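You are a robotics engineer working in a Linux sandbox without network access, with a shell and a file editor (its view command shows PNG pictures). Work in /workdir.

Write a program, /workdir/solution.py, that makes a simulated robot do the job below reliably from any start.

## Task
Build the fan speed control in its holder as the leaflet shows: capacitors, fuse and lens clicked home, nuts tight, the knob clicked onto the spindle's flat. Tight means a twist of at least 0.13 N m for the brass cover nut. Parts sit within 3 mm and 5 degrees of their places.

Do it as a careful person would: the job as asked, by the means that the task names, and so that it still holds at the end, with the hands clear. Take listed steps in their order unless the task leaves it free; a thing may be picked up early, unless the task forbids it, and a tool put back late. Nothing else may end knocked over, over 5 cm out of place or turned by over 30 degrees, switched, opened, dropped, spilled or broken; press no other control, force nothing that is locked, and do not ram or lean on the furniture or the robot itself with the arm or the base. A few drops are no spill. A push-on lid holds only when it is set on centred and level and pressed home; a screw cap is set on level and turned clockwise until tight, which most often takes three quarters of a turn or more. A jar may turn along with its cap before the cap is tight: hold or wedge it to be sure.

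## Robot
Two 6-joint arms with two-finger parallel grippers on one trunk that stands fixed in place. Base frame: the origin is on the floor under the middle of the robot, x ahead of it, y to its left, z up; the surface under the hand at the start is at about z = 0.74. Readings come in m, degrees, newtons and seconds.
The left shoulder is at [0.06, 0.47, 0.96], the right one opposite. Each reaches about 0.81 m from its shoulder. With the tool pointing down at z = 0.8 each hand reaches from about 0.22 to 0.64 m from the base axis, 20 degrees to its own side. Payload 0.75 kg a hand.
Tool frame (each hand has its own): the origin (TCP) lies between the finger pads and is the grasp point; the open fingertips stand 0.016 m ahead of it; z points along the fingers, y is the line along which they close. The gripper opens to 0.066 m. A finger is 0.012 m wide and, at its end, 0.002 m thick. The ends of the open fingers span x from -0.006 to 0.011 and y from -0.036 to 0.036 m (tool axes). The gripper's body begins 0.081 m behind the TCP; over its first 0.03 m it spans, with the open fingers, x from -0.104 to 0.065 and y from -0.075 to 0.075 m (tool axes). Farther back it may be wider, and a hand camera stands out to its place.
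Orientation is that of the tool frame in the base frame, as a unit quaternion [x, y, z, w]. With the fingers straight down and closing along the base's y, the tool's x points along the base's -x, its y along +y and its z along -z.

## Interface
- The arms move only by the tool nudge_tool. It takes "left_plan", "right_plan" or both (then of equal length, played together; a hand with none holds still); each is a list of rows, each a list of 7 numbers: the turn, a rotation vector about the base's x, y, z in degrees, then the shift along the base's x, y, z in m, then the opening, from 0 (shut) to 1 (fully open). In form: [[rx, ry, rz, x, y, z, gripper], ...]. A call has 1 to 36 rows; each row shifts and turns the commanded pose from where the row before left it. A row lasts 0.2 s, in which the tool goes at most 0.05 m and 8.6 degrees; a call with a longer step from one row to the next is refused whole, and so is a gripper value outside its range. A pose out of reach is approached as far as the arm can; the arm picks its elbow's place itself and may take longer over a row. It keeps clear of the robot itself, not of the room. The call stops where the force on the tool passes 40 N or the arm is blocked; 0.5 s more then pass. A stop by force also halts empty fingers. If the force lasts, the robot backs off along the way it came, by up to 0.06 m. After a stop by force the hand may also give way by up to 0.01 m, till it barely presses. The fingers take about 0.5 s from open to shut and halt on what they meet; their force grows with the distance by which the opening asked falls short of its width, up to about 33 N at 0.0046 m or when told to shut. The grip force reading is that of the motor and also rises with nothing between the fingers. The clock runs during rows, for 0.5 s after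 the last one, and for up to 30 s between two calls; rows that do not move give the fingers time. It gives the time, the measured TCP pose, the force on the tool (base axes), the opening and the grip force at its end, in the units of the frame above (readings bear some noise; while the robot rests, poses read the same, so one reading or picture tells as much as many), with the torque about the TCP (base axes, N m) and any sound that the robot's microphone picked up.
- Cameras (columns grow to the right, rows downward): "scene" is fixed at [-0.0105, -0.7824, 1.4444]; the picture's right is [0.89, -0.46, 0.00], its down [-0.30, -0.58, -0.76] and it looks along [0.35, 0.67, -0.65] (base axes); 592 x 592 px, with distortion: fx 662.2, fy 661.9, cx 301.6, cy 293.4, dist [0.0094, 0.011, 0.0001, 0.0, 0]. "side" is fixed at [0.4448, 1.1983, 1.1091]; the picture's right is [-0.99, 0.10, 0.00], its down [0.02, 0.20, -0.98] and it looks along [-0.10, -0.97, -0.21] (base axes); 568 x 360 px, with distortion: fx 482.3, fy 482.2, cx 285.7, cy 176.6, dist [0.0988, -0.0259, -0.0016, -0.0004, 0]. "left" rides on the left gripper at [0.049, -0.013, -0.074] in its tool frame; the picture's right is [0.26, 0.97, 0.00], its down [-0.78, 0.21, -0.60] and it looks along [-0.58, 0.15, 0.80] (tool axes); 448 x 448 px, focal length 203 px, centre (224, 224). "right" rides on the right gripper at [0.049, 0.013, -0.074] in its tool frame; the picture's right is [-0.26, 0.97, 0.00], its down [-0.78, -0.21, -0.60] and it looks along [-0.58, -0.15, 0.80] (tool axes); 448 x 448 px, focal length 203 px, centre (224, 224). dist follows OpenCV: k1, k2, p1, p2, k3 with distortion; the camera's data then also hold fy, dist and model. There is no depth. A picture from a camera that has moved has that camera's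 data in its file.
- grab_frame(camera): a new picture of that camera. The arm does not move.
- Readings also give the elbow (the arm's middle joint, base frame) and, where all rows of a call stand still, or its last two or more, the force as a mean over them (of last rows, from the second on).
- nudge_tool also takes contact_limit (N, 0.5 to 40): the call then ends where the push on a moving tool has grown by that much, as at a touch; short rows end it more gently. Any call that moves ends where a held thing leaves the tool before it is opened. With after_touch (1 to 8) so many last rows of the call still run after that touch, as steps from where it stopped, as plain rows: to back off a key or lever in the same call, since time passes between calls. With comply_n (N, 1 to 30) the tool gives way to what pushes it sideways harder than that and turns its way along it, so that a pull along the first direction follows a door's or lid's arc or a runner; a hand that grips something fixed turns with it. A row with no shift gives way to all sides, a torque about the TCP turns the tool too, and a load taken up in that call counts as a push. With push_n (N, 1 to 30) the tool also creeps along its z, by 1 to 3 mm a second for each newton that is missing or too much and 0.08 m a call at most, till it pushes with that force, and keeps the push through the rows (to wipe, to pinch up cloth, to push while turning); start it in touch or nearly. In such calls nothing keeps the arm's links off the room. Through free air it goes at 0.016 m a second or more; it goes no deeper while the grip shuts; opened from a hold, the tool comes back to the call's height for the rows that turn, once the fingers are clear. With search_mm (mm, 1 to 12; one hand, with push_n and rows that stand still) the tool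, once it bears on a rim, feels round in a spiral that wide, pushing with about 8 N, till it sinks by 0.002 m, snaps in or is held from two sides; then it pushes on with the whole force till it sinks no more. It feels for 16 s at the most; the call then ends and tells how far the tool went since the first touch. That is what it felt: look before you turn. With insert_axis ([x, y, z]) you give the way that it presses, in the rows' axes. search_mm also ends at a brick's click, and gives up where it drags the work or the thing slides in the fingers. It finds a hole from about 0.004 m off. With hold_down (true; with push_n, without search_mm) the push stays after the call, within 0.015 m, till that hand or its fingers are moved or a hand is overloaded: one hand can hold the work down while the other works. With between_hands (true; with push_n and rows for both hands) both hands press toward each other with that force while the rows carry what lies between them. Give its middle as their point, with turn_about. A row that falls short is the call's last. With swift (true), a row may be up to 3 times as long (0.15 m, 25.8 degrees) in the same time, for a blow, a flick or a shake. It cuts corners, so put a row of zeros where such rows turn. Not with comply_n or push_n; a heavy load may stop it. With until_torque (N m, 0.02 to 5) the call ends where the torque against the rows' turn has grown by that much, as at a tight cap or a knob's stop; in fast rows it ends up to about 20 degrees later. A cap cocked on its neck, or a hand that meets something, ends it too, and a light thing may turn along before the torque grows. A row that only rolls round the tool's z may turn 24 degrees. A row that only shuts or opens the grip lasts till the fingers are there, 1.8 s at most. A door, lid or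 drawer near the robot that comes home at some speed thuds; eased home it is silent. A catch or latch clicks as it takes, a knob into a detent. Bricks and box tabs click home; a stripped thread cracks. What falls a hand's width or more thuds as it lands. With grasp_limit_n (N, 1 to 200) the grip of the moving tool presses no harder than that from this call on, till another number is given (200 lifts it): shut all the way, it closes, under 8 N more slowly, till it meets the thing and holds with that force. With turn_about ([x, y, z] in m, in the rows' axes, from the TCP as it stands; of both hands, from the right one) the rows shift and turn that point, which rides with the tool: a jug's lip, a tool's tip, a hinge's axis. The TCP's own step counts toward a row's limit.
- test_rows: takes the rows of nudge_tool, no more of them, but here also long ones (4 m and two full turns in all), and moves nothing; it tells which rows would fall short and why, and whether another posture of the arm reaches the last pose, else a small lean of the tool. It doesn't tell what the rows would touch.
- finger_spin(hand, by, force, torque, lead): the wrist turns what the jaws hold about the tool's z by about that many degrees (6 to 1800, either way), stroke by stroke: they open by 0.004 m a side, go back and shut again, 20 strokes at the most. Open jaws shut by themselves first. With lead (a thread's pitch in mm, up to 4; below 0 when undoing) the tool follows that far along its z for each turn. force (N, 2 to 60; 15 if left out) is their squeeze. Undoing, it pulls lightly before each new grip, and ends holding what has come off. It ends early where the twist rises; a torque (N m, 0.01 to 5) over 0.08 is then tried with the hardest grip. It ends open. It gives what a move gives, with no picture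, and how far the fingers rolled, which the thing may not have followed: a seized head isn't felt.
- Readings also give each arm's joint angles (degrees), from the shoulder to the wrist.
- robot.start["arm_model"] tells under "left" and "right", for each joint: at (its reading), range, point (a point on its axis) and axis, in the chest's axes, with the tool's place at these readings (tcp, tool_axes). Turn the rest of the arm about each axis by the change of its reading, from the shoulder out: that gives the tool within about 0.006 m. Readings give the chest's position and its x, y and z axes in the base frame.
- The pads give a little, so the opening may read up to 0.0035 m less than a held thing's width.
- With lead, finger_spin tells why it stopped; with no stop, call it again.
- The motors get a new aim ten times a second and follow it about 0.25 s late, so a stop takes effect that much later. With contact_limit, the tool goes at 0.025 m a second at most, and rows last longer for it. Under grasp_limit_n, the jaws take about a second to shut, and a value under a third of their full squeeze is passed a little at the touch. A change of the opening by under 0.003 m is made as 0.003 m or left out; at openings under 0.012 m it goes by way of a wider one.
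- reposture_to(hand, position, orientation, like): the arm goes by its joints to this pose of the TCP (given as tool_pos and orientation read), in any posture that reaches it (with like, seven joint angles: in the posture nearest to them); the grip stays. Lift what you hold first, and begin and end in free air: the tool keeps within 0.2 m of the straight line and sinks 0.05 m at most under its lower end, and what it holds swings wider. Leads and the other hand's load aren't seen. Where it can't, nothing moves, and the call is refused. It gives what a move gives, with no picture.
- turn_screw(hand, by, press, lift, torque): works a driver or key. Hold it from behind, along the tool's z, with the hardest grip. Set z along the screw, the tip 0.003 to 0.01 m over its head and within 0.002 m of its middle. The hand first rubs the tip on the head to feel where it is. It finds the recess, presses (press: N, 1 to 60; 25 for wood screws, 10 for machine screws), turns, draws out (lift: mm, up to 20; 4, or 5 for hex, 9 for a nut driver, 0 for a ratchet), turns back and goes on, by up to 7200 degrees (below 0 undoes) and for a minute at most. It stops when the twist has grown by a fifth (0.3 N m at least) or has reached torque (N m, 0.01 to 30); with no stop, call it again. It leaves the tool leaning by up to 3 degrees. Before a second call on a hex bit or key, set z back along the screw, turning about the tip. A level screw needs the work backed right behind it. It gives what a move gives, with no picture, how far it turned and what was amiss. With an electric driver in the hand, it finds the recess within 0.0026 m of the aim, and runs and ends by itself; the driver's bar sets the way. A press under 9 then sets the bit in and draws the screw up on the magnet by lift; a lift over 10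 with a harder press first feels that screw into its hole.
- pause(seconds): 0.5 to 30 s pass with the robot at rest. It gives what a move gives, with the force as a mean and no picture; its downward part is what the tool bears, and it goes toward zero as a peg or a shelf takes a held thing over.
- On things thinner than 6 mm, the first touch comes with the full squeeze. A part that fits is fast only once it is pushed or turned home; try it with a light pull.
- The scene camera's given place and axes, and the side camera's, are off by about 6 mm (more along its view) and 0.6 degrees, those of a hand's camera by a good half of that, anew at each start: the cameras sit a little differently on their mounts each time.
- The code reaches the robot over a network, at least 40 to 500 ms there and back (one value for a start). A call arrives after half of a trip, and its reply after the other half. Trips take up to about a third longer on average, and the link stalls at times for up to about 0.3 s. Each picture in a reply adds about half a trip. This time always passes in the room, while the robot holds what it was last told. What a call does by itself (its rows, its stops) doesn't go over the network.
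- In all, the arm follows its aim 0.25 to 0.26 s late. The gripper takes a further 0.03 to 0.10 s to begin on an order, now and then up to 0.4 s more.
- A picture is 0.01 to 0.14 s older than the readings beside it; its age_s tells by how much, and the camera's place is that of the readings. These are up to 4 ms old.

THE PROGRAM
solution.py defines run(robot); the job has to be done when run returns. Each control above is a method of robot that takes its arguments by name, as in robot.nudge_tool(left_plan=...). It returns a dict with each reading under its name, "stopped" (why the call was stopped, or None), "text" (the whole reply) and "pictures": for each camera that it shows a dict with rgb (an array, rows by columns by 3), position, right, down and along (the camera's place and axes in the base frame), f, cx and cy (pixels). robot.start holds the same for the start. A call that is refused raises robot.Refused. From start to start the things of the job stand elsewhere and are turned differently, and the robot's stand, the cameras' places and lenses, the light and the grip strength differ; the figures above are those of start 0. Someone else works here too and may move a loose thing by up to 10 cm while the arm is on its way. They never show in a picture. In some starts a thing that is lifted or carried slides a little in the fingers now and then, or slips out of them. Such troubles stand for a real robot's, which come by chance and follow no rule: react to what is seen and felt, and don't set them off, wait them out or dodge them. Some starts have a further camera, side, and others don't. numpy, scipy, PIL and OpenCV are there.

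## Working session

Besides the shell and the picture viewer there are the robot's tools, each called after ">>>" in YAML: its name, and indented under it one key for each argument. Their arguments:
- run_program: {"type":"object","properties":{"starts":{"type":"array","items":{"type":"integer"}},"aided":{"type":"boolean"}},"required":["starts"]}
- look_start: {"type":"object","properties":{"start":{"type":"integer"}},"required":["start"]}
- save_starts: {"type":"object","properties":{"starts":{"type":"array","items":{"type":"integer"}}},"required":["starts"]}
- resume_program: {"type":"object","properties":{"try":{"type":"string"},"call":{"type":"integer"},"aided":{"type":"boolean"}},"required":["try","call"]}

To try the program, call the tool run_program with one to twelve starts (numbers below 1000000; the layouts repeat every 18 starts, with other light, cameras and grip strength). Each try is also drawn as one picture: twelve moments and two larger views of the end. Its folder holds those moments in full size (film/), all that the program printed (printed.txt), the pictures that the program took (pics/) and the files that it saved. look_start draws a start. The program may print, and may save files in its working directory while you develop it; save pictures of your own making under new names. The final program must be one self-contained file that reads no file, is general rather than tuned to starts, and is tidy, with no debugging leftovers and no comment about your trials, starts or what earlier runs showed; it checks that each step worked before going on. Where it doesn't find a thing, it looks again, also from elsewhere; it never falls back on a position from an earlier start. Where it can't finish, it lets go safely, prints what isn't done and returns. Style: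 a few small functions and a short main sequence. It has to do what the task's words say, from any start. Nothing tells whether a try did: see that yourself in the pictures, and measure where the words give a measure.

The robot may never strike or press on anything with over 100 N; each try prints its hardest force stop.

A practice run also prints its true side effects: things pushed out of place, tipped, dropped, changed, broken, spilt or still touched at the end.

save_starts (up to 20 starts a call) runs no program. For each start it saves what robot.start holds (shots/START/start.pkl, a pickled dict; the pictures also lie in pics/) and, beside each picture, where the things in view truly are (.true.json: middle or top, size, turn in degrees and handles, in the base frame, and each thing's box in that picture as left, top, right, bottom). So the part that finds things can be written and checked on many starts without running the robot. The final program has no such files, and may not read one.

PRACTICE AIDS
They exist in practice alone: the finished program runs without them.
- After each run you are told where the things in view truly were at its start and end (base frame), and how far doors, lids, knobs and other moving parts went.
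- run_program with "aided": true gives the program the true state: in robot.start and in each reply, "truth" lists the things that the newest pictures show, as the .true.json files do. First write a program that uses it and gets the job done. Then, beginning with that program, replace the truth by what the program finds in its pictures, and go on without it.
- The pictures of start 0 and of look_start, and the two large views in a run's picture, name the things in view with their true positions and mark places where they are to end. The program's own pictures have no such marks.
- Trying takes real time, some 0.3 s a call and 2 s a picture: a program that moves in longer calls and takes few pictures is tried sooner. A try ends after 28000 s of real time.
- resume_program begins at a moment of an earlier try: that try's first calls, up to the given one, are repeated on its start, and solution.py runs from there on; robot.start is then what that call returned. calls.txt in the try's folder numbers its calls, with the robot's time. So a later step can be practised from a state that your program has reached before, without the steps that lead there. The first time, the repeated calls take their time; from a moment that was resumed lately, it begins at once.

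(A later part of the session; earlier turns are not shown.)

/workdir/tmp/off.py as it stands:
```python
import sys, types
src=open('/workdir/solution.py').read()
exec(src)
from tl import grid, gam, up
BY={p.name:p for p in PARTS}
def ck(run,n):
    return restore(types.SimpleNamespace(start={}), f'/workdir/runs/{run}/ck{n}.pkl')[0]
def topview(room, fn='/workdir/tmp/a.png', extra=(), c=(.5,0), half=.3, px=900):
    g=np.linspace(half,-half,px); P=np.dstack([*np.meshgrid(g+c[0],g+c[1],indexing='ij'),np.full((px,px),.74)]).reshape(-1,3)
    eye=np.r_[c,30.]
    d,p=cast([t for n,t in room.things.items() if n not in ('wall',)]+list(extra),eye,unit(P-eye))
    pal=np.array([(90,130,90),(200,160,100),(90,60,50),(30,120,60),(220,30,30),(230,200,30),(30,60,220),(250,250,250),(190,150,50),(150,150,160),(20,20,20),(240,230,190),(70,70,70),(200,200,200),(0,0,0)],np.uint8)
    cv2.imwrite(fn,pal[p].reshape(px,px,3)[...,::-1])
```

View /workdir/tmp/a.png

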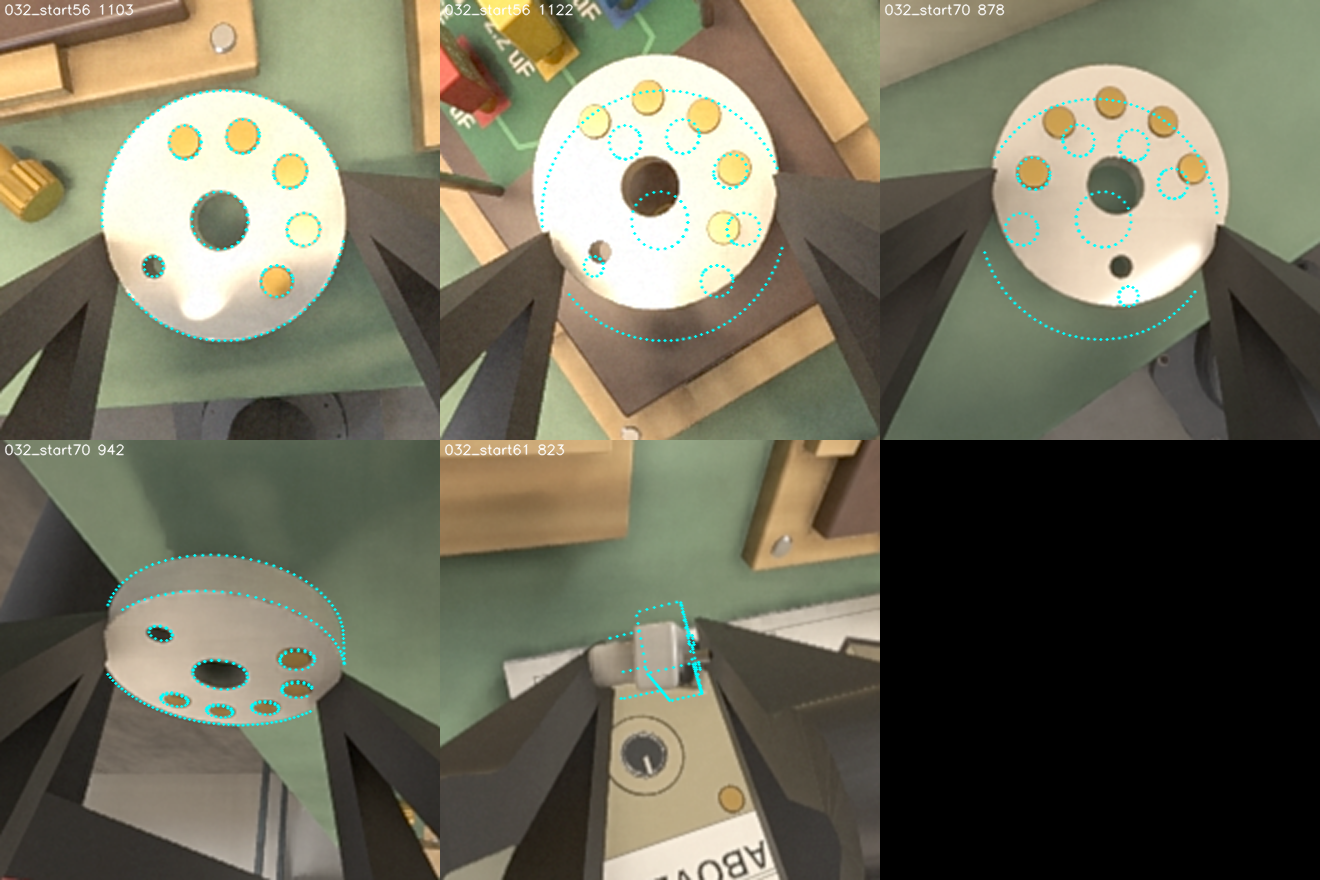

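```bash
cd /workdir && cp -r src src_033pre && wc -l src/*.py && cat mk && (timeout 560 ./py tmp/t3.py 032_start61 032_start55 2>&1 | tail -60)
```

```text
   258 src/arm.py
   281 src/find.py
    64 src/geo.py
    57 src/kin.py
    90 src/main.py
    56 src/models.py
   157 src/parts.py
   173 src/plan.py
   115 src/room.py
   155 src/setup.py
   115 src/solid.py
   177 src/vision.py
   396 src/work.py
  2094 total
#!/bin/bash
# mk extra... : src files in order + extras -> solution.py
cd /workdir; cat $(for f in $(cat order); do echo src/$f.py; done) "$@" > solution.py; python -m py_compile solution.py && wc -l solution.py
== 032_start61 [0.572  0.0257]
blue cap 5.6s r w34+20 [h-74 t23 top]>[h-15 t23 top] | l w34+20 [h-15 t52 low]>[h-0 t38 top] q12=60,53 lean0.0
yellow c 25.9s r w30+20 [h92 t14 top]>[h75 t15 top] | l w21+20 [h-15 t38 top]>[h-90 t52 low] | l w11+20 [h0 t52 low]>[h-90 t38 top] q12=62,49 lean0.0
red capa 7.4s r w18+7 [h73 t7 low]>[h75 t7 low] | l w26+20 [h-15 t30 top]>[h-0 t60 low] q12=53,80 lean0.0
fuse     7.3s ASIDE fuse | r w21+15 [h60 t32 low]>[h15 t52 low] | l w34+20 [h-75 t23 top]>[h-150 t23 top] | l w34+20 [h30 t52 low]>[h-90 t38 top] q12=58,56 lean0.0
contact  0.9s r w56+10 [h33 t38 top]>[h60 t38 top] q12=60,55 lean0.0
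spindle  0.3s r w6+20 [h91 t37 top]>[h15 t38 top] q12=61,48 lean0.0
spring   0.9s l w13+20 [h12 t52 low]>[h-60 t38 top] q12=60,50 lean0.0
cover    2.4s l w54+12 [h-84 t0 low]>[h-90 t0 top] | l w54+12 [h-110 t45 top]>[h-20 t45 top] q12=57,57 lean0.0
near nut 2.5s r w18+20 [h53 t38 low]>[h15 t52 top] q12=56,61 lean0.0 | sweep l 130 h20 t35 low q2=37 | sweep l 50 h-20 t25 low q2=55
far nut  28.1s r w24+13 [h42 t8 low]>[h75 t23 top] | l w18+20 [h-15 t37 low]>[h-15 t52 top] q12=55,62 lean0.0 | sweep l 65 h-10 t40 low q2=35 | sweep l 50 h-15 t40 low q2=39
lens     10.4s r w16+20 [h-27 t22 top]>[h90 t23 top] | l w16+20 [h-15 t30 top]>[h-15 t30 top] q12=51,60 lean0.0
knob     0.5s r w31+20 [h117 t30 top]>[h20 t30 top] q12=61,39 lean0.0
== 032_start55 [0.5636 0.0299]
blue cap 6.6s r w34+20 [h-105 t22 top]>[h90 t23 top] | l w34+20 [h-90 t52 low]>[h0 t38 top] q12=58,56 lean0.0
yellow c 20.4s l w21+20 [h-124 t30 top]>[h-90 t60 low] | l w11+20 [h0 t52 low]>[h-90 t38 top] q12=59,53 lean0.0
red capa 4.8s r w26+20 [h175 t9 top]>[h-15 t8 top] | l w26+20 [h-15 t37 low]>[h0 t52 top] q12=51,80 lean0.0
fuse     4.1s r w34+13 [h-61 t30 top]>[h90 t30 top] | l w26+20 [h-90 t52 low]>[h-90 t38 top] q12=56,60 lean0.0
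contact  0.6s l w56+10 [h55 t37 top]>[h-20 t38 top] q12=62,49 lean0.0
spindle  4.0s r w6+20 [h89 t60 low]>[h8 t36 top] | l w6+13 [h10 t51 low]>[h-75 t45 top] q12=61,52 lean0.0
spring   3.5s ASIDE spring | r w13+22 [h69 t37 low]>[h90 t38 low] | r w13+20 [h90 t38 low]>[h15 t52 top] q12=57,65 lean0.0
cover    2.0s l w54+12 [h-12 t53 top]>[h-10 t53 top] q12=59,57 lean0.0
near nut 8.7s r w18+20 [h32 t22 low]>[h-60 t23 low] | r w18+20 [h120 t30 low]>[h15 t60 top] q12=57,65 lean0.0 | sweep l 130 h20 t30 low q2=37 | sweep l 50 h-20 t20 low q2=50
far nut  5.0s r w18+7 [h-52 t38 low]>[h60 t52 top] q12=67,39 lean0.0 | sweep l 70 h-5 t40 low q2=39 | sweep l 50 h-15 t40 low q2=43
lens     5.7s r w16+20 [h-8 t30 top]>[h15 t30 top] | l w16+20 [h0 t30 top]>[h-60 t30 top] q12=50,62 lean0.0
knob     10.8s r w31+20 [h11 t22 top]>[h85 t22 top] | r w31+20 [h-25 t38 top]>[h20 t38 top] q12=55,54 lean0.0
```

```bash
cd /workdir && cat src/main.py src/work.py
```

```text
# ---------------------------------------------------------------- the job

def deliver(room, part, carry):
    """Seat the held part, let go of it and make sure that it sits right."""
    try:
        seat(room, carry.arm, part, inverse(room.pose_of('base')) @ carry.target)
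    except Setback:
        if not (part.clicks and carry.arm.clicked):
            raise
    if part.clicks:
        room.fitted.add(part.name)
    let_go(room, carry.arm, part)
    if not part.clicks:
        see_placed(room, carry.arm, part)
        if not in_place(room, part):
            raise Setback(f'the {part.name} does not sit right')


def carry_on(room, part):
    """Take the part one carry nearer its place; True once it sits there."""
    locate(room, part)
    if not part.clicks and in_place(room, part):
        return True
    carry = None if lying_on(room, part) else next_carry(room, part, room.pose_of('base') @ part.place)
    if carry is None:
        make_room(room, part)
        return False
    report('carry', part.name, carry.arm.side, carry.width * 1e3, describe(carry.pick), describe(carry.target @ carry.grasp), carry.last)
    with room.trying(part, carry.grasp):
        pick(room, part, carry, approach(room, part, carry))
        if carry.last:
            deliver(room, part, carry)
        else:
            put(room, carry.arm, part, carry.target)
    return carry.last


def install(room, part):
    """One go at fitting the part; True once it is fitted."""
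    if part is KNOB and part.name not in room.fitted:
        square_up(room, SPINDLE_TOP)
    if part.name not in room.fitted and not carry_on(room, part):
        return False
    if part in NUTS:
        checkpoint(room, 'on', part.name)
        run_down(room, part)
        checkpoint(room, 'down', part.name)
        tighten(room, part)
    room.fitted.add(part.name)
    room.things[part.name] = (part.shape, room.pose_of('base') @ part.place)
    if part is KNOB:
        square_up(room, KNOB)
    return True


def keep_at(room, step, *what):
    """Repeat the step till it is through; after a setback free the hands and begin anew."""
    for _ in range(12):
        try:
            for arm in room.arms:
                free_hand(room, arm)
            if step(room, *what):
                return True
        except Setback as setback:
            print(f'Setback: {setback}.')
            report('SETBACK', str(setback))
            checkpoint(room, 'setback')
    return False


def withdraw(room):
    for arm in room.arms:
        free_hand(room, arm)
        room.park(arm)
    return True


def run(robot):
    room = Room(robot)
    if keep_at(room, get_to_know):
        checkpoint(room, 'known')
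        for part in PARTS:
            if not keep_at(room, install, part):
                break
            checkpoint(room, 'done', part.name)
    keep_at(room, withdraw)
    missing = [part.name for part in PARTS if part.name not in room.fitted]
    print(f'Not fitted: {", ".join(missing)}.' if missing else 'The fan speed control is built.')


# ---------------------------------------------------------------- picking up and putting down

def see_load(room, arm, part, fresh=False):
    """Check how the part sits in the fingers; what is known of that is only given up for a much better match."""
    view, = room.prepare([arm.look()], part.name)
    tool = arm.tool
    held, pinch = tool @ arm.load[1], apply(tool, FINGERTIP)
    across = unit(np.cross(tool[:3, 1], pinch - view.camera[:3, 3]))
    frame = pose(np.c_[across, tool[:3, 1], np.cross(across, tool[:3, 1])])

    def fit(lean, freedom, reaches):
        T = shift(pinch) @ turn(tool[:3, 1], lean) @ shift(-pinch) @ held
        lever = np.block([[np.eye(3), -cross_matrix(pinch - T[:3, 3])], [np.zeros((3, 3)), np.eye(3)]])
        return refine([view], part.shape, T, lever.T @ spread(*freedom, frame) @ lever, reaches)

    kept = fit(0, (.01, .01), (1.5,))
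    shifted = fit(0, ((2, .3, .01), (.5, .01, .5)), (12, 8, 5, 3, 2, 1.5))
    turned = max((fit(lean, ((1, .3, .02), (.5, 8, .5)), (9, 6, 4, 2, 1.5)) for lean in (0, 14, -14, 30, -30)),
                 key=lambda fit: fit.share)
    best = shifted if shifted.share > kept.share + (0 if fresh else .1) else kept
    best = turned if turned.share > max(kept.share, shifted.share) + .2 else best
    report('load', part.name, [f is best for f in (kept, shifted, turned)].index(True), np.array([f.share for f in (kept, shifted, turned)]), mmdeg(step_between(arm.load[1], inverse(tool) @ best.pose)), views=[view], part=part, T=best.pose, held=held)
    if best.share < .2:
        raise Setback(f'the {part.name} does not show in the fingers as it should')
    arm.load = (part.shape, inverse(tool) @ best.pose)
    if turn_apart(np.eye(4)[None], held, best.pose) > 7:
        raise Setback(f'the {part.name} has turned in the fingers')
    if part.pointed:
        pointing = refine([view], part.shape, best.pose, spread((.6, .6, .3), (.3, .3, 8)), (4, 3, 2, 1.5))
        arm.load = (part.shape, arm.load[1] @ turn(Z, np.degrees(step_between(best.pose, pointing.pose)[5])))
        report('pointing', np.degrees(step_between(best.pose, pointing.pose)[5]), np.degrees(np.arctan2(*pointing.pose[1::-1, 0])), truth_of(part, best.pose), truth_of(PARTS[5], best.pose))
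    return view


def approach(room, part, carry):
    """Bring the open hand before the part; gives the tool pose to grip it at, as now seen."""
    arm, before = carry.arm, room.pose_of(part.name)
    room.take_turn(arm)
    arm.opening = max(carry.opening, .045)
    room.travel(arm, arm.joints(carry.pick @ shift(-BACK_OFF * Z)))
    views = room.prepare([arm.look()], part.name)
    fit = refine(views, part.shape, before, spread((1.5, 1.5, .3), (.1, .1, 2)), (7, 5, 3, 2, 1.5))
    report('approach', part.name, fit.share, mmdeg(step_between(before, fit.pose)), views=views, part=part, T=fit.pose)
    if fit.share < .3:
        raise Setback(f'the {part.name} is not where it was')
    return fit.pose @ inverse(before) @ carry.pick


def pick(room, part, carry, tool):
    arm, arm.opening = carry.arm, carry.opening
    Stroke(arm, tool, FINGERTIP).reach(tool, (1.1, 1.1, 1.6))
    arm.grip(0)
    report('gripped', arm.width * 1e3, carry.width * 1e3)
    if not -3 * MM - carry.width / 20 < arm.width - carry.width < 2 * MM:
        arm.grip(carry.opening)
        raise Setback(f'the fingers missed the {part.name}')
    off = step_between(shift(FINGERTIP), inverse(arm.tool) @ tool @ shift(FINGERTIP)) * [1, 0, 1, 0, 1, 0]
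    arm.load, arm.heard = (part.shape, nudged(shift(FINGERTIP), off) @ inverse(carry.grasp @ shift(FINGERTIP))), ''
    del room.things[part.name]
    arm.glide(shift(lift_for(part) * Z) @ arm.tool, .2)
    see_load(room, arm, part, fresh=True)


def back_off(room, arm, part):
    """Open as wide as there is room for, so as not to drag the part, and draw back."""
    way = arm.joints(arm.tool @ shift(np.outer([0, -.3, -1], BACK_OFF * Z)))
    arm.grip(next((width for width in arm.width + np.array([20, 13]) * MM
                   if room.clearance(arm, way, width, ignore=[part.name]).min() > 3 * MM), arm.width + 6.5 * MM))
    arm.glide(arm.tool @ shift(-BACK_OFF * Z), .25)


def let_go(room, arm, part):
    room.things[part.name] = (part.shape, arm.tool @ arm.load[1])
    arm.load = None
    back_off(room, arm, part)


def put(room, arm, part, target):
    """Set the part down on the table."""
    room.travel(arm, arm.joints(shift(25 * MM * Z) @ target @ inverse(arm.load[1])))
    tool = shift(3 * MM * Z) @ target @ inverse(arm.load[1])
    stroke = Stroke(arm, tool, apply(arm.load[1], part.shape.middle))
    stroke.reach(tool, 2, 2)
    stroke.go(3.5 * MM)
    report('put', mmdeg(step_between(target, arm.tool @ arm.load[1])))
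    let_go(room, arm, part)


def free_hand(room, arm):
    """After a setback: rise from whatever is near, and set down what the hand still holds."""
    part = next((part for part in PARTS if arm.load and part.shape is arm.load[0]), None)
    if part and arm.width < 2.5 * MM:
        room.things[part.name] = (part.shape, part.resting(part.rests[0], np.r_[apply(arm.tool, FINGERTIP)[:2], TABLE_Z]))
        part = arm.load = None
    if part and part.name in room.fitted:
        part = arm.load = None
    if not part and arm.opening == 0:
        arm.grip(arm.width + 10 * MM)
    if room.clearance(arm, arm.q, arm.width, arm.load)[0] < 8 * MM:
        try:
            arm.glide(shift(lift_for(part or PARTS[0]) * Z) @ arm.tool, .2)
        except Setback:
            if part:
                let_go(room, arm, part)
            raise
    if part:
        put(room, arm, part, free_stop(room, arm, part))


def lying_on(room, part):
    return [other for other in loose_beside(room, part, 5 * MM) if np.isfinite(
        cast([room.things[part.name]], apply(room.pose_of(other.name), other.shape.middle), -Z[None])[0][0])]


def make_room(room, part):
    """Move what lies on the part to a free spot; else the part itself, else what lies beside it."""
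    for other in lying_on(room, part) or [part, *loose_beside(room, part, 25 * MM)]:
        if other is not part:
            locate(room, other)
        carry = any_carry(room, other)
        if carry:
            report('aside', other.name, carry.arm.side, carry.width * 1e3, describe(carry.pick))
            with room.trying(other, carry.grasp):
                pick(room, other, carry, approach(room, other, carry))
            return put(room, carry.arm, other, free_stop(room, carry.arm, other))
    raise Setback(f'no hand gets at the {part.name}')


# ---------------------------------------------------------------- fitting

HOVER = 2.5 * MM


def see_assembly(room, view):
    """The base's pose as this picture has it, judged by the cover once that is on."""
    name, shape = ('cover', room.things['cover'][0]) if 'cover' in room.fitted else ('base', BASE)
    others = [thing for key, thing in room.things.items() if key != name]
    loads = [(arm.load[0], arm.tool @ arm.load[1]) for arm in room.arms if arm.load]
    view.expect(others + loads + [(HOLDER, room.pose_of('base'))])
    fit = refine([view], shape, room.pose_of(name), spread((1.2, 1.2, .2), (.05, .05, .4)), (6, 4, 3, 2, 1.5))
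    report('assembly', fit.share, mmdeg(step_between(room.pose_of(name), fit.pose)), views=[view], shape=name, T=fit.pose)
    return fit.pose if fit.share > .3 else room.pose_of(name)


def hover(room, arm, part, place):
    """Bring the part just over its place. Gives the stroke that does so, and the place as now seen."""
    above = lambda home: shift((part.entry + HOVER) * Z) @ home @ inverse(arm.load[1])
    room.travel(arm, arm.joints(shift(2 * Stroke.LENGTH * Z) @ above(room.pose_of('base') @ place)))
    home = see_assembly(room, see_load(room, arm, part)) @ place
    stroke = Stroke(arm, above(home), arm.load[1][:3, 3])
    stroke.reach(above(home), (.7, .7, 1.2), 3)
    missed = stroke.miss(above(home))
    home = see_assembly(room, see_load(room, arm, part)) @ place
    stroke.correct(stroke.miss(above(home)) - missed)
    return stroke, home


def feelers(part, radii):
    """Steps aside from the place, and turns, at which to feel for it: first none, then a spiral of these radii."""
    radii = np.r_[0, 0, 0, radii]
    count = np.arange(len(radii))
    return np.c_[radii[:, None] * MM * turn(Z, 137.5 * count)[:, :3, 0], np.zeros((len(radii), 2)),
                 np.radians(part.wiggle) * (count % 3 - 1) * radii]


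def push_in(part, stroke, height, rim, aimed):
    """Follow the part down while it gives way, then press it. True if it is home."""
    arm, bottom = stroke.arm, part.entry + HOVER
    while stroke.depth < bottom and height() < rim + HOVER - stroke.depth + 1.5 * MM and not arm.clicked:
        stroke.press(min(stroke.depth + max(2.5 * MM, part.entry / 6), bottom), 2.5)
        report('lowered', stroke.depth * 1e3, height() * 1e3, arm.force)
    for force in (8, 15, 19, 23, 27) if part.clicks else (5,):
        entered = height() < rim - 2 * MM
        if arm.clicked or not (entered or aimed and force <= 15):
            break
        stroke.press(stroke.depth, force)
        report('press', force, height() * 1e3, arm.force)
    low = height() < part.slack + rim - part.entry
    if low or entered or aimed:
        stroke.press(stroke.depth, 0)
    return arm.clicked if part.clicks else low


def feel_home(part, stroke, home, steps):
    """Try the steps with light strokes, and push the part home where it enters. True if it is in."""
    arm = stroke.arm
    height = lambda: (arm.tool @ arm.load[1])[2, 3] - home[2, 3]
    landings, sunk = [part.entry], 0
    for step, following in zip(steps, np.roll(steps, -1, 0)):
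        stroke.go(HOVER + 2.5 * MM, 2.5)
        miss = stroke.miss(nudged(home, step) @ inverse(arm.load[1])) * [1, 1, 0, 0, 0, 1]
        report('peck', step[:2] * 1e3, mmdeg(step_between(home, arm.tool @ arm.load[1])), arm.force)
        landings.append(height())
        rim = max(part.entry, np.percentile(landings, 70, method='lower'))
        aimed = np.linalg.norm(miss[:2] - step[:2]) < np.linalg.norm(step[:2]) + 1.3 * MM
        if push_in(part, stroke, height, rim, aimed):
            return True
        sunk += height() < rim - part.entry / 2
        if sunk == 3:
            return not part.clicks
        stroke.correct(.5 * miss + following - step)
    return False


def seat(room, arm, part, place):
    """Feel for the part's place; failing that, rise, look afresh and feel more widely."""
    for radii in np.linspace(.6, 1.7, 9), np.linspace(.6, 2.8, 12):
        if feel_home(part, *hover(room, arm, part, place), feelers(part, radii)):
            return
        arm.glide(shift(lift_for(part) * Z) @ arm.tool, .2)
    raise Setback(f'the {part.name} does not go home')


def in_place(room, part):
    aside, above, turned = off_place(room, part, room.pose_of(part.name))
    report('off', part.name, aside * 1e3, above * 1e3, turned)
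    if part.name in room.screwed:
        return aside < 10 * MM
    return aside < part.leeway[0] * MM and above < max(part.slack, 3.5 * MM) and turned < part.leeway[1]


def see_placed(room, arm, part):
    """Measure the part against the assembly, from two sides."""
    home, views = room.pose_of('base') @ part.place, [arm.look()]
    arm.opening = FULL_WIDTH
    views += filter(None, [look_at(room, arm, apply(home, part.shape.middle), .125 + part.shape.radii.max() * .8, views, -.3)])
    for view in views:
        view.camera = room.pose_of('base') @ inverse(see_assembly(room, view)) @ view.camera
    room.prepare(views, part.name)
    guesses = [shift(share * part.entry * Z) @ home for share in (0, .4, 1)]
    guesses += list(home @ turn(Z, [-40, -20, 20, 40])) if part.name == 'spindle' else []
    fits = [refine(views, part.shape, guess, spread(2, (3, 3, 6)), (7, 5, 3, 2, 1.5)) for guess in guesses]
    best = max(fits, key=lambda fit: (fit.share - .3) * fit.length)
    report('placed', part.name, np.array([f.share for f in fits]), mmdeg(step_between(home, best.pose)), truth_of(part, home), views=views, part=part, T=best.pose)
    if best.share < .33:
        raise Setback(f'the {part.name} does not show in its place')
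    room.things[part.name] = (part.shape, best.pose)


# ---------------------------------------------------------------- turning the spindle and the knob

def see_turn(view, part, home):
    """The fit of the part near its place in a close picture. Steel mirrors the cover, so colours tell nothing."""
    view.rgb, view.maps[STEEL], view.maps[CREAM] = 6 * view.rgb, *np.full((2, *view.rgb.shape[:2]), 255, np.uint8)
    best = lambda guesses, *how: max((refine([view], part.shape, T, *how) for T in guesses), key=lambda fit: fit.share)
    rough = best(shift(np.array(list(product((-2, 0, 2), (-2, 0, 2), [0]))) * MM) @ home, spread((2, 2, 1), (.3, .3, 3)), (7, 4, 2))
    return best(rough.pose @ turn(Z, [-24, -12, 0, 12, 24]), spread((1.5, 1.5, 1), (1, 1, 15)), (4, 3, 2, 1.5, 1.5))


def turned_by(room, part):
    """Degrees by which the part is turned from its place, judged in slanting views till three of them agree."""
    home, angles = room.pose_of('base') @ part.place, []
    middle = apply(home, part.shape.middle)
    for headings, arm, k in product(((45, 30), (55, 15)), room.arms, (0, 1)):
        arm.opening, wish = FULL_WIDTH, apply(home @ turn(Z, -arm.sign * headings[k]), np.array([20., 0, -24])) - home[:3, 3]
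        view = look_at(room, arm, middle, .044 + 1.5 * part.shape.high[1], row=-.7, wish=wish)
        fit = view and see_turn(room.prepare([view], part.name)[0], part, home)
        if fit and fit.share > .5:
            angles.append(np.degrees(step_between(home, fit.pose)[5]))
        if fit: report('turn', part.name, arm.side, describe(view.camera), fit.share, mmdeg(step_between(home, fit.pose)), truth_of(part, home), views=[view], part=part, T=fit.pose)
        if len(angles) > 2 and np.sort(np.abs(angles - np.median(angles)))[2] < 2.5:
            break
    if not angles:
        raise Setback(f'the {part.name} does not show in its place')
    return np.median(angles)


def square_up(room, part):
    """Turn the part on its axis till it points the right way."""
    for _ in range(5):
        off = turned_by(room, part)
        if abs(off) < 2.3:
            return
        carry = any_carry(room, part)
        if not carry:
            break
        arm, arm.opening = carry.arm, carry.opening
        room.take_turn(arm)
        room.travel(arm, arm.joints(carry.pick @ shift(-BACK_OFF * Z)))
        seen = see_assembly(room, arm.look()) @ inverse(room.pose_of('base'))
        Stroke(arm, seen @ carry.pick, FINGERTIP).reach(seen @ carry.pick, (.8, .8, 1.5))
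        arm.grip(0)
        report('square', part.name, off, describe(carry.pick), arm.width * 1e3)
        turns = turn_at((seen @ room.pose_of(part.name))[:3, 3], np.linspace(0, -np.clip(off, -25, 25), 6)[1:])
        arm.follow(arm.joints(turns @ arm.tool), .4, free=False)
        back_off(room, arm, part)
    raise Setback(f'the {part.name} does not point the right way')


# ---------------------------------------------------------------- turning the nuts

NUT_OPENING, NUT_HEAD = 28 * MM, 18 * MM * Z
THREAD = 2250  # degrees that the hand turns to run a nut down, with what is lost in each stroke
TIGHT, JUST_TIGHT = .16, .14  # N m, with a margin for the error of few readings, and of many
FULL_GRIP = 12.4 * MM, 15.7 * MM  # the opening when the nut's head lies on the soft pads


def sweep_for(room, part, depth, steps):
    """The arm, and up to so many tool poses 5 degrees apart, that turn the nut clockwise with the fingertips this
    far past its head's middle. A nearly straight elbow is hard to steer, so that way counts for less."""
    headings, best = np.arange(360, -360, -5), (0,)
    centre = apply(room.pose_of(part.name), NUT_HEAD)
    for arm, tilt, flip, (elbow, worth) in product(room.arms, range(0, 56, 5), (0, 180), ((48, 1.1), (35, 1), (28, .55))):
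        tools = hand_pose(centre, headings, tilt, flip) @ shift(depth * Z - FINGERTIP)
        q = arm.joints(tools)
        good = (strain(q) < 1.6) & (q[:, 2] > elbow) & np.r_[True, np.abs(np.diff(q, axis=0)).max(1) < 12]
        if good.any():
            raised = arm.joints(shift(depth / 4 * Z) @ tools[good])
            good[good] = room.clearance(arm, raised, NUT_OPENING, ignore=[part.name], far=5 * MM) > 3 * MM
        for run in np.split(np.arange(len(q)), np.flatnonzero(~good)):
            run = run[1:][max(0, len(run) - steps - 1) // 2:][:steps]
            if len(run) > 4:
                best = max(best, ((len(run) - 2) * worth * (1 - tilt / 200), arm, tools[run]), key=lambda option: option[0])
    if len(best) == 1:
        raise Setback(f'no hand can turn the {part.name}')
    return best[1:]


def come_to_nut(room, part, depth, steps):
    """Bring a hand before the nut; gives the arm and the poses of its sweep, reckoned from the nut's foot."""
    foot = room.pose_of(part.name)[:3, 3]
    room.things[part.name] = (part.shape, shift(foot))
    arm, tools = sweep_for(room, part, depth, steps)
    report('sweep', arm.side, len(tools) * 5, describe(tools[0]), describe(tools[-1]), arm.joints(tools)[:, 2].min())
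    room.take_turn(arm)
    arm.opening = NUT_OPENING
    room.travel(arm, arm.joints(tools[0] @ shift(-BACK_OFF * Z)))
    return arm, shift(-foot) @ tools


def see_nut(room, arm, part):
    """Where the nut's foot is now."""
    views = room.prepare([arm.look()], part.name)
    fit = refine(views, part.shape, room.pose_of(part.name), spread(1, .1), (4, 3, 2, 1.5))
    report('nut', fit.share, off_place(room, part, fit.pose)[1] * 1e3, truth_of(part, fit.pose), views=views, part=part, T=fit.pose)
    if fit.share < .3:
        raise Setback(f'the {part.name} does not show on its stud')
    room.things[part.name] = (part.shape, shift(fit.pose[:3, 3]))
    return fit.pose[:3, 3]


def run_down(room, part):
    """Spin the nut down with the fingertips, which slip on it once it bears."""
    is_down = lambda: room.screwed.get(part.name, 0) > THREAD and off_place(room, part, room.pose_of(part.name))[1] < 2.5 * MM
    if is_down():
        return
    arm, tools = come_to_nut(room, part, 4 * MM, 30)
    angles, lag = -5. * np.arange(1, len(tools)), np.zeros(3)
    for count in range(int(1.4 * THREAD / -angles[-1])):
        foot = see_nut(room, arm, part)
        if is_down():
            return arm.glide(arm.tool @ shift(-BACK_OFF * Z), .25)
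        tool = shift(foot) @ tools[0]
        miss = apply(tool, FINGERTIP) - apply(arm.tool, FINGERTIP)
        lag += .5 * miss.clip(-4 * MM, 4 * MM) if count else 0
        if np.linalg.norm(miss) > 4 * MM:
            Stroke(arm, tool, FINGERTIP).reach(tool, (1.5, 1.5, 2))
        arm.grip(0)
        arm.follow(arm.joints(shift(-3 * MM * Z) @ turn_at(foot, angles) @ arm.tool), .9, free=False)
        room.screwed[part.name] = room.screwed.get(part.name, 0) - angles[-1]
        report('turned', arm.width * 1e3, room.screwed[part.name], apply(inverse(arm.tool), foot + NUT_HEAD) * 1e3)
        arm.grip(NUT_OPENING)
        arm.follow(arm.joints(shift(foot + lag) @ tools[::-1]))
    raise Setback(f'the {part.name} does not run down')


def tighten(room, part):
    """Turn the nut on with the full grip, till the twist is TIGHT more than that of the same strokes with open fingers."""
    arm, tools = come_to_nut(room, part, 16.5 * MM, 10)
    pulls = np.linspace(0, 5 - 5 * len(tools), 9)[1:].reshape(4, 2)
    idle, twists = [], [0]
    for count in range(18):
        foot = see_nut(room, arm, part)
        Stroke(arm, shift(foot) @ tools[0], FINGERTIP).reach(shift(foot) @ tools[0], (1.3, 1.3, 1), 6)
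        arm.grip(0 if count > 1 else NUT_OPENING)
        start = arm.tool
        each = [arm.pull(foot, turn_at(foot, angles) @ start) for angles in pulls]
        twist = np.mean(each)
        report('twist', arm.width * 1e3, np.array(each), twist - np.mean(idle or 0), apply(inverse(start), foot + NUT_HEAD) * 1e3, apply(inverse(arm.tool), foot + NUT_HEAD) * 1e3, arm.force)
        if count <= 1:
            idle.append(twist)
        elif arm.width > FULL_GRIP[1]:
            tools = tools @ shift(MM * Z)
        elif arm.width > FULL_GRIP[0]:
            twists.append(twist - np.mean(idle))
        arm.grip(NUT_OPENING)
        arm.glide(shift(9 * MM * Z) @ arm.tool)
        borne = max(np.mean(twists[-2:]), np.mean(twists[-6:]) * (len(twists) > 9))
        if borne > (TIGHT if len(twists) < 10 else JUST_TIGHT):
            print(f'The {part.name} takes a twist of {borne:.2f} N m.')
            see_nut(room, arm, part)
            return arm.glide(arm.tool @ shift(-BACK_OFF * Z), .25)
        arm.follow(arm.joints(shift(foot + 9 * MM * Z) @ tools[::-1]))
    raise Setback(f'the {part.name} does not come tight')
```

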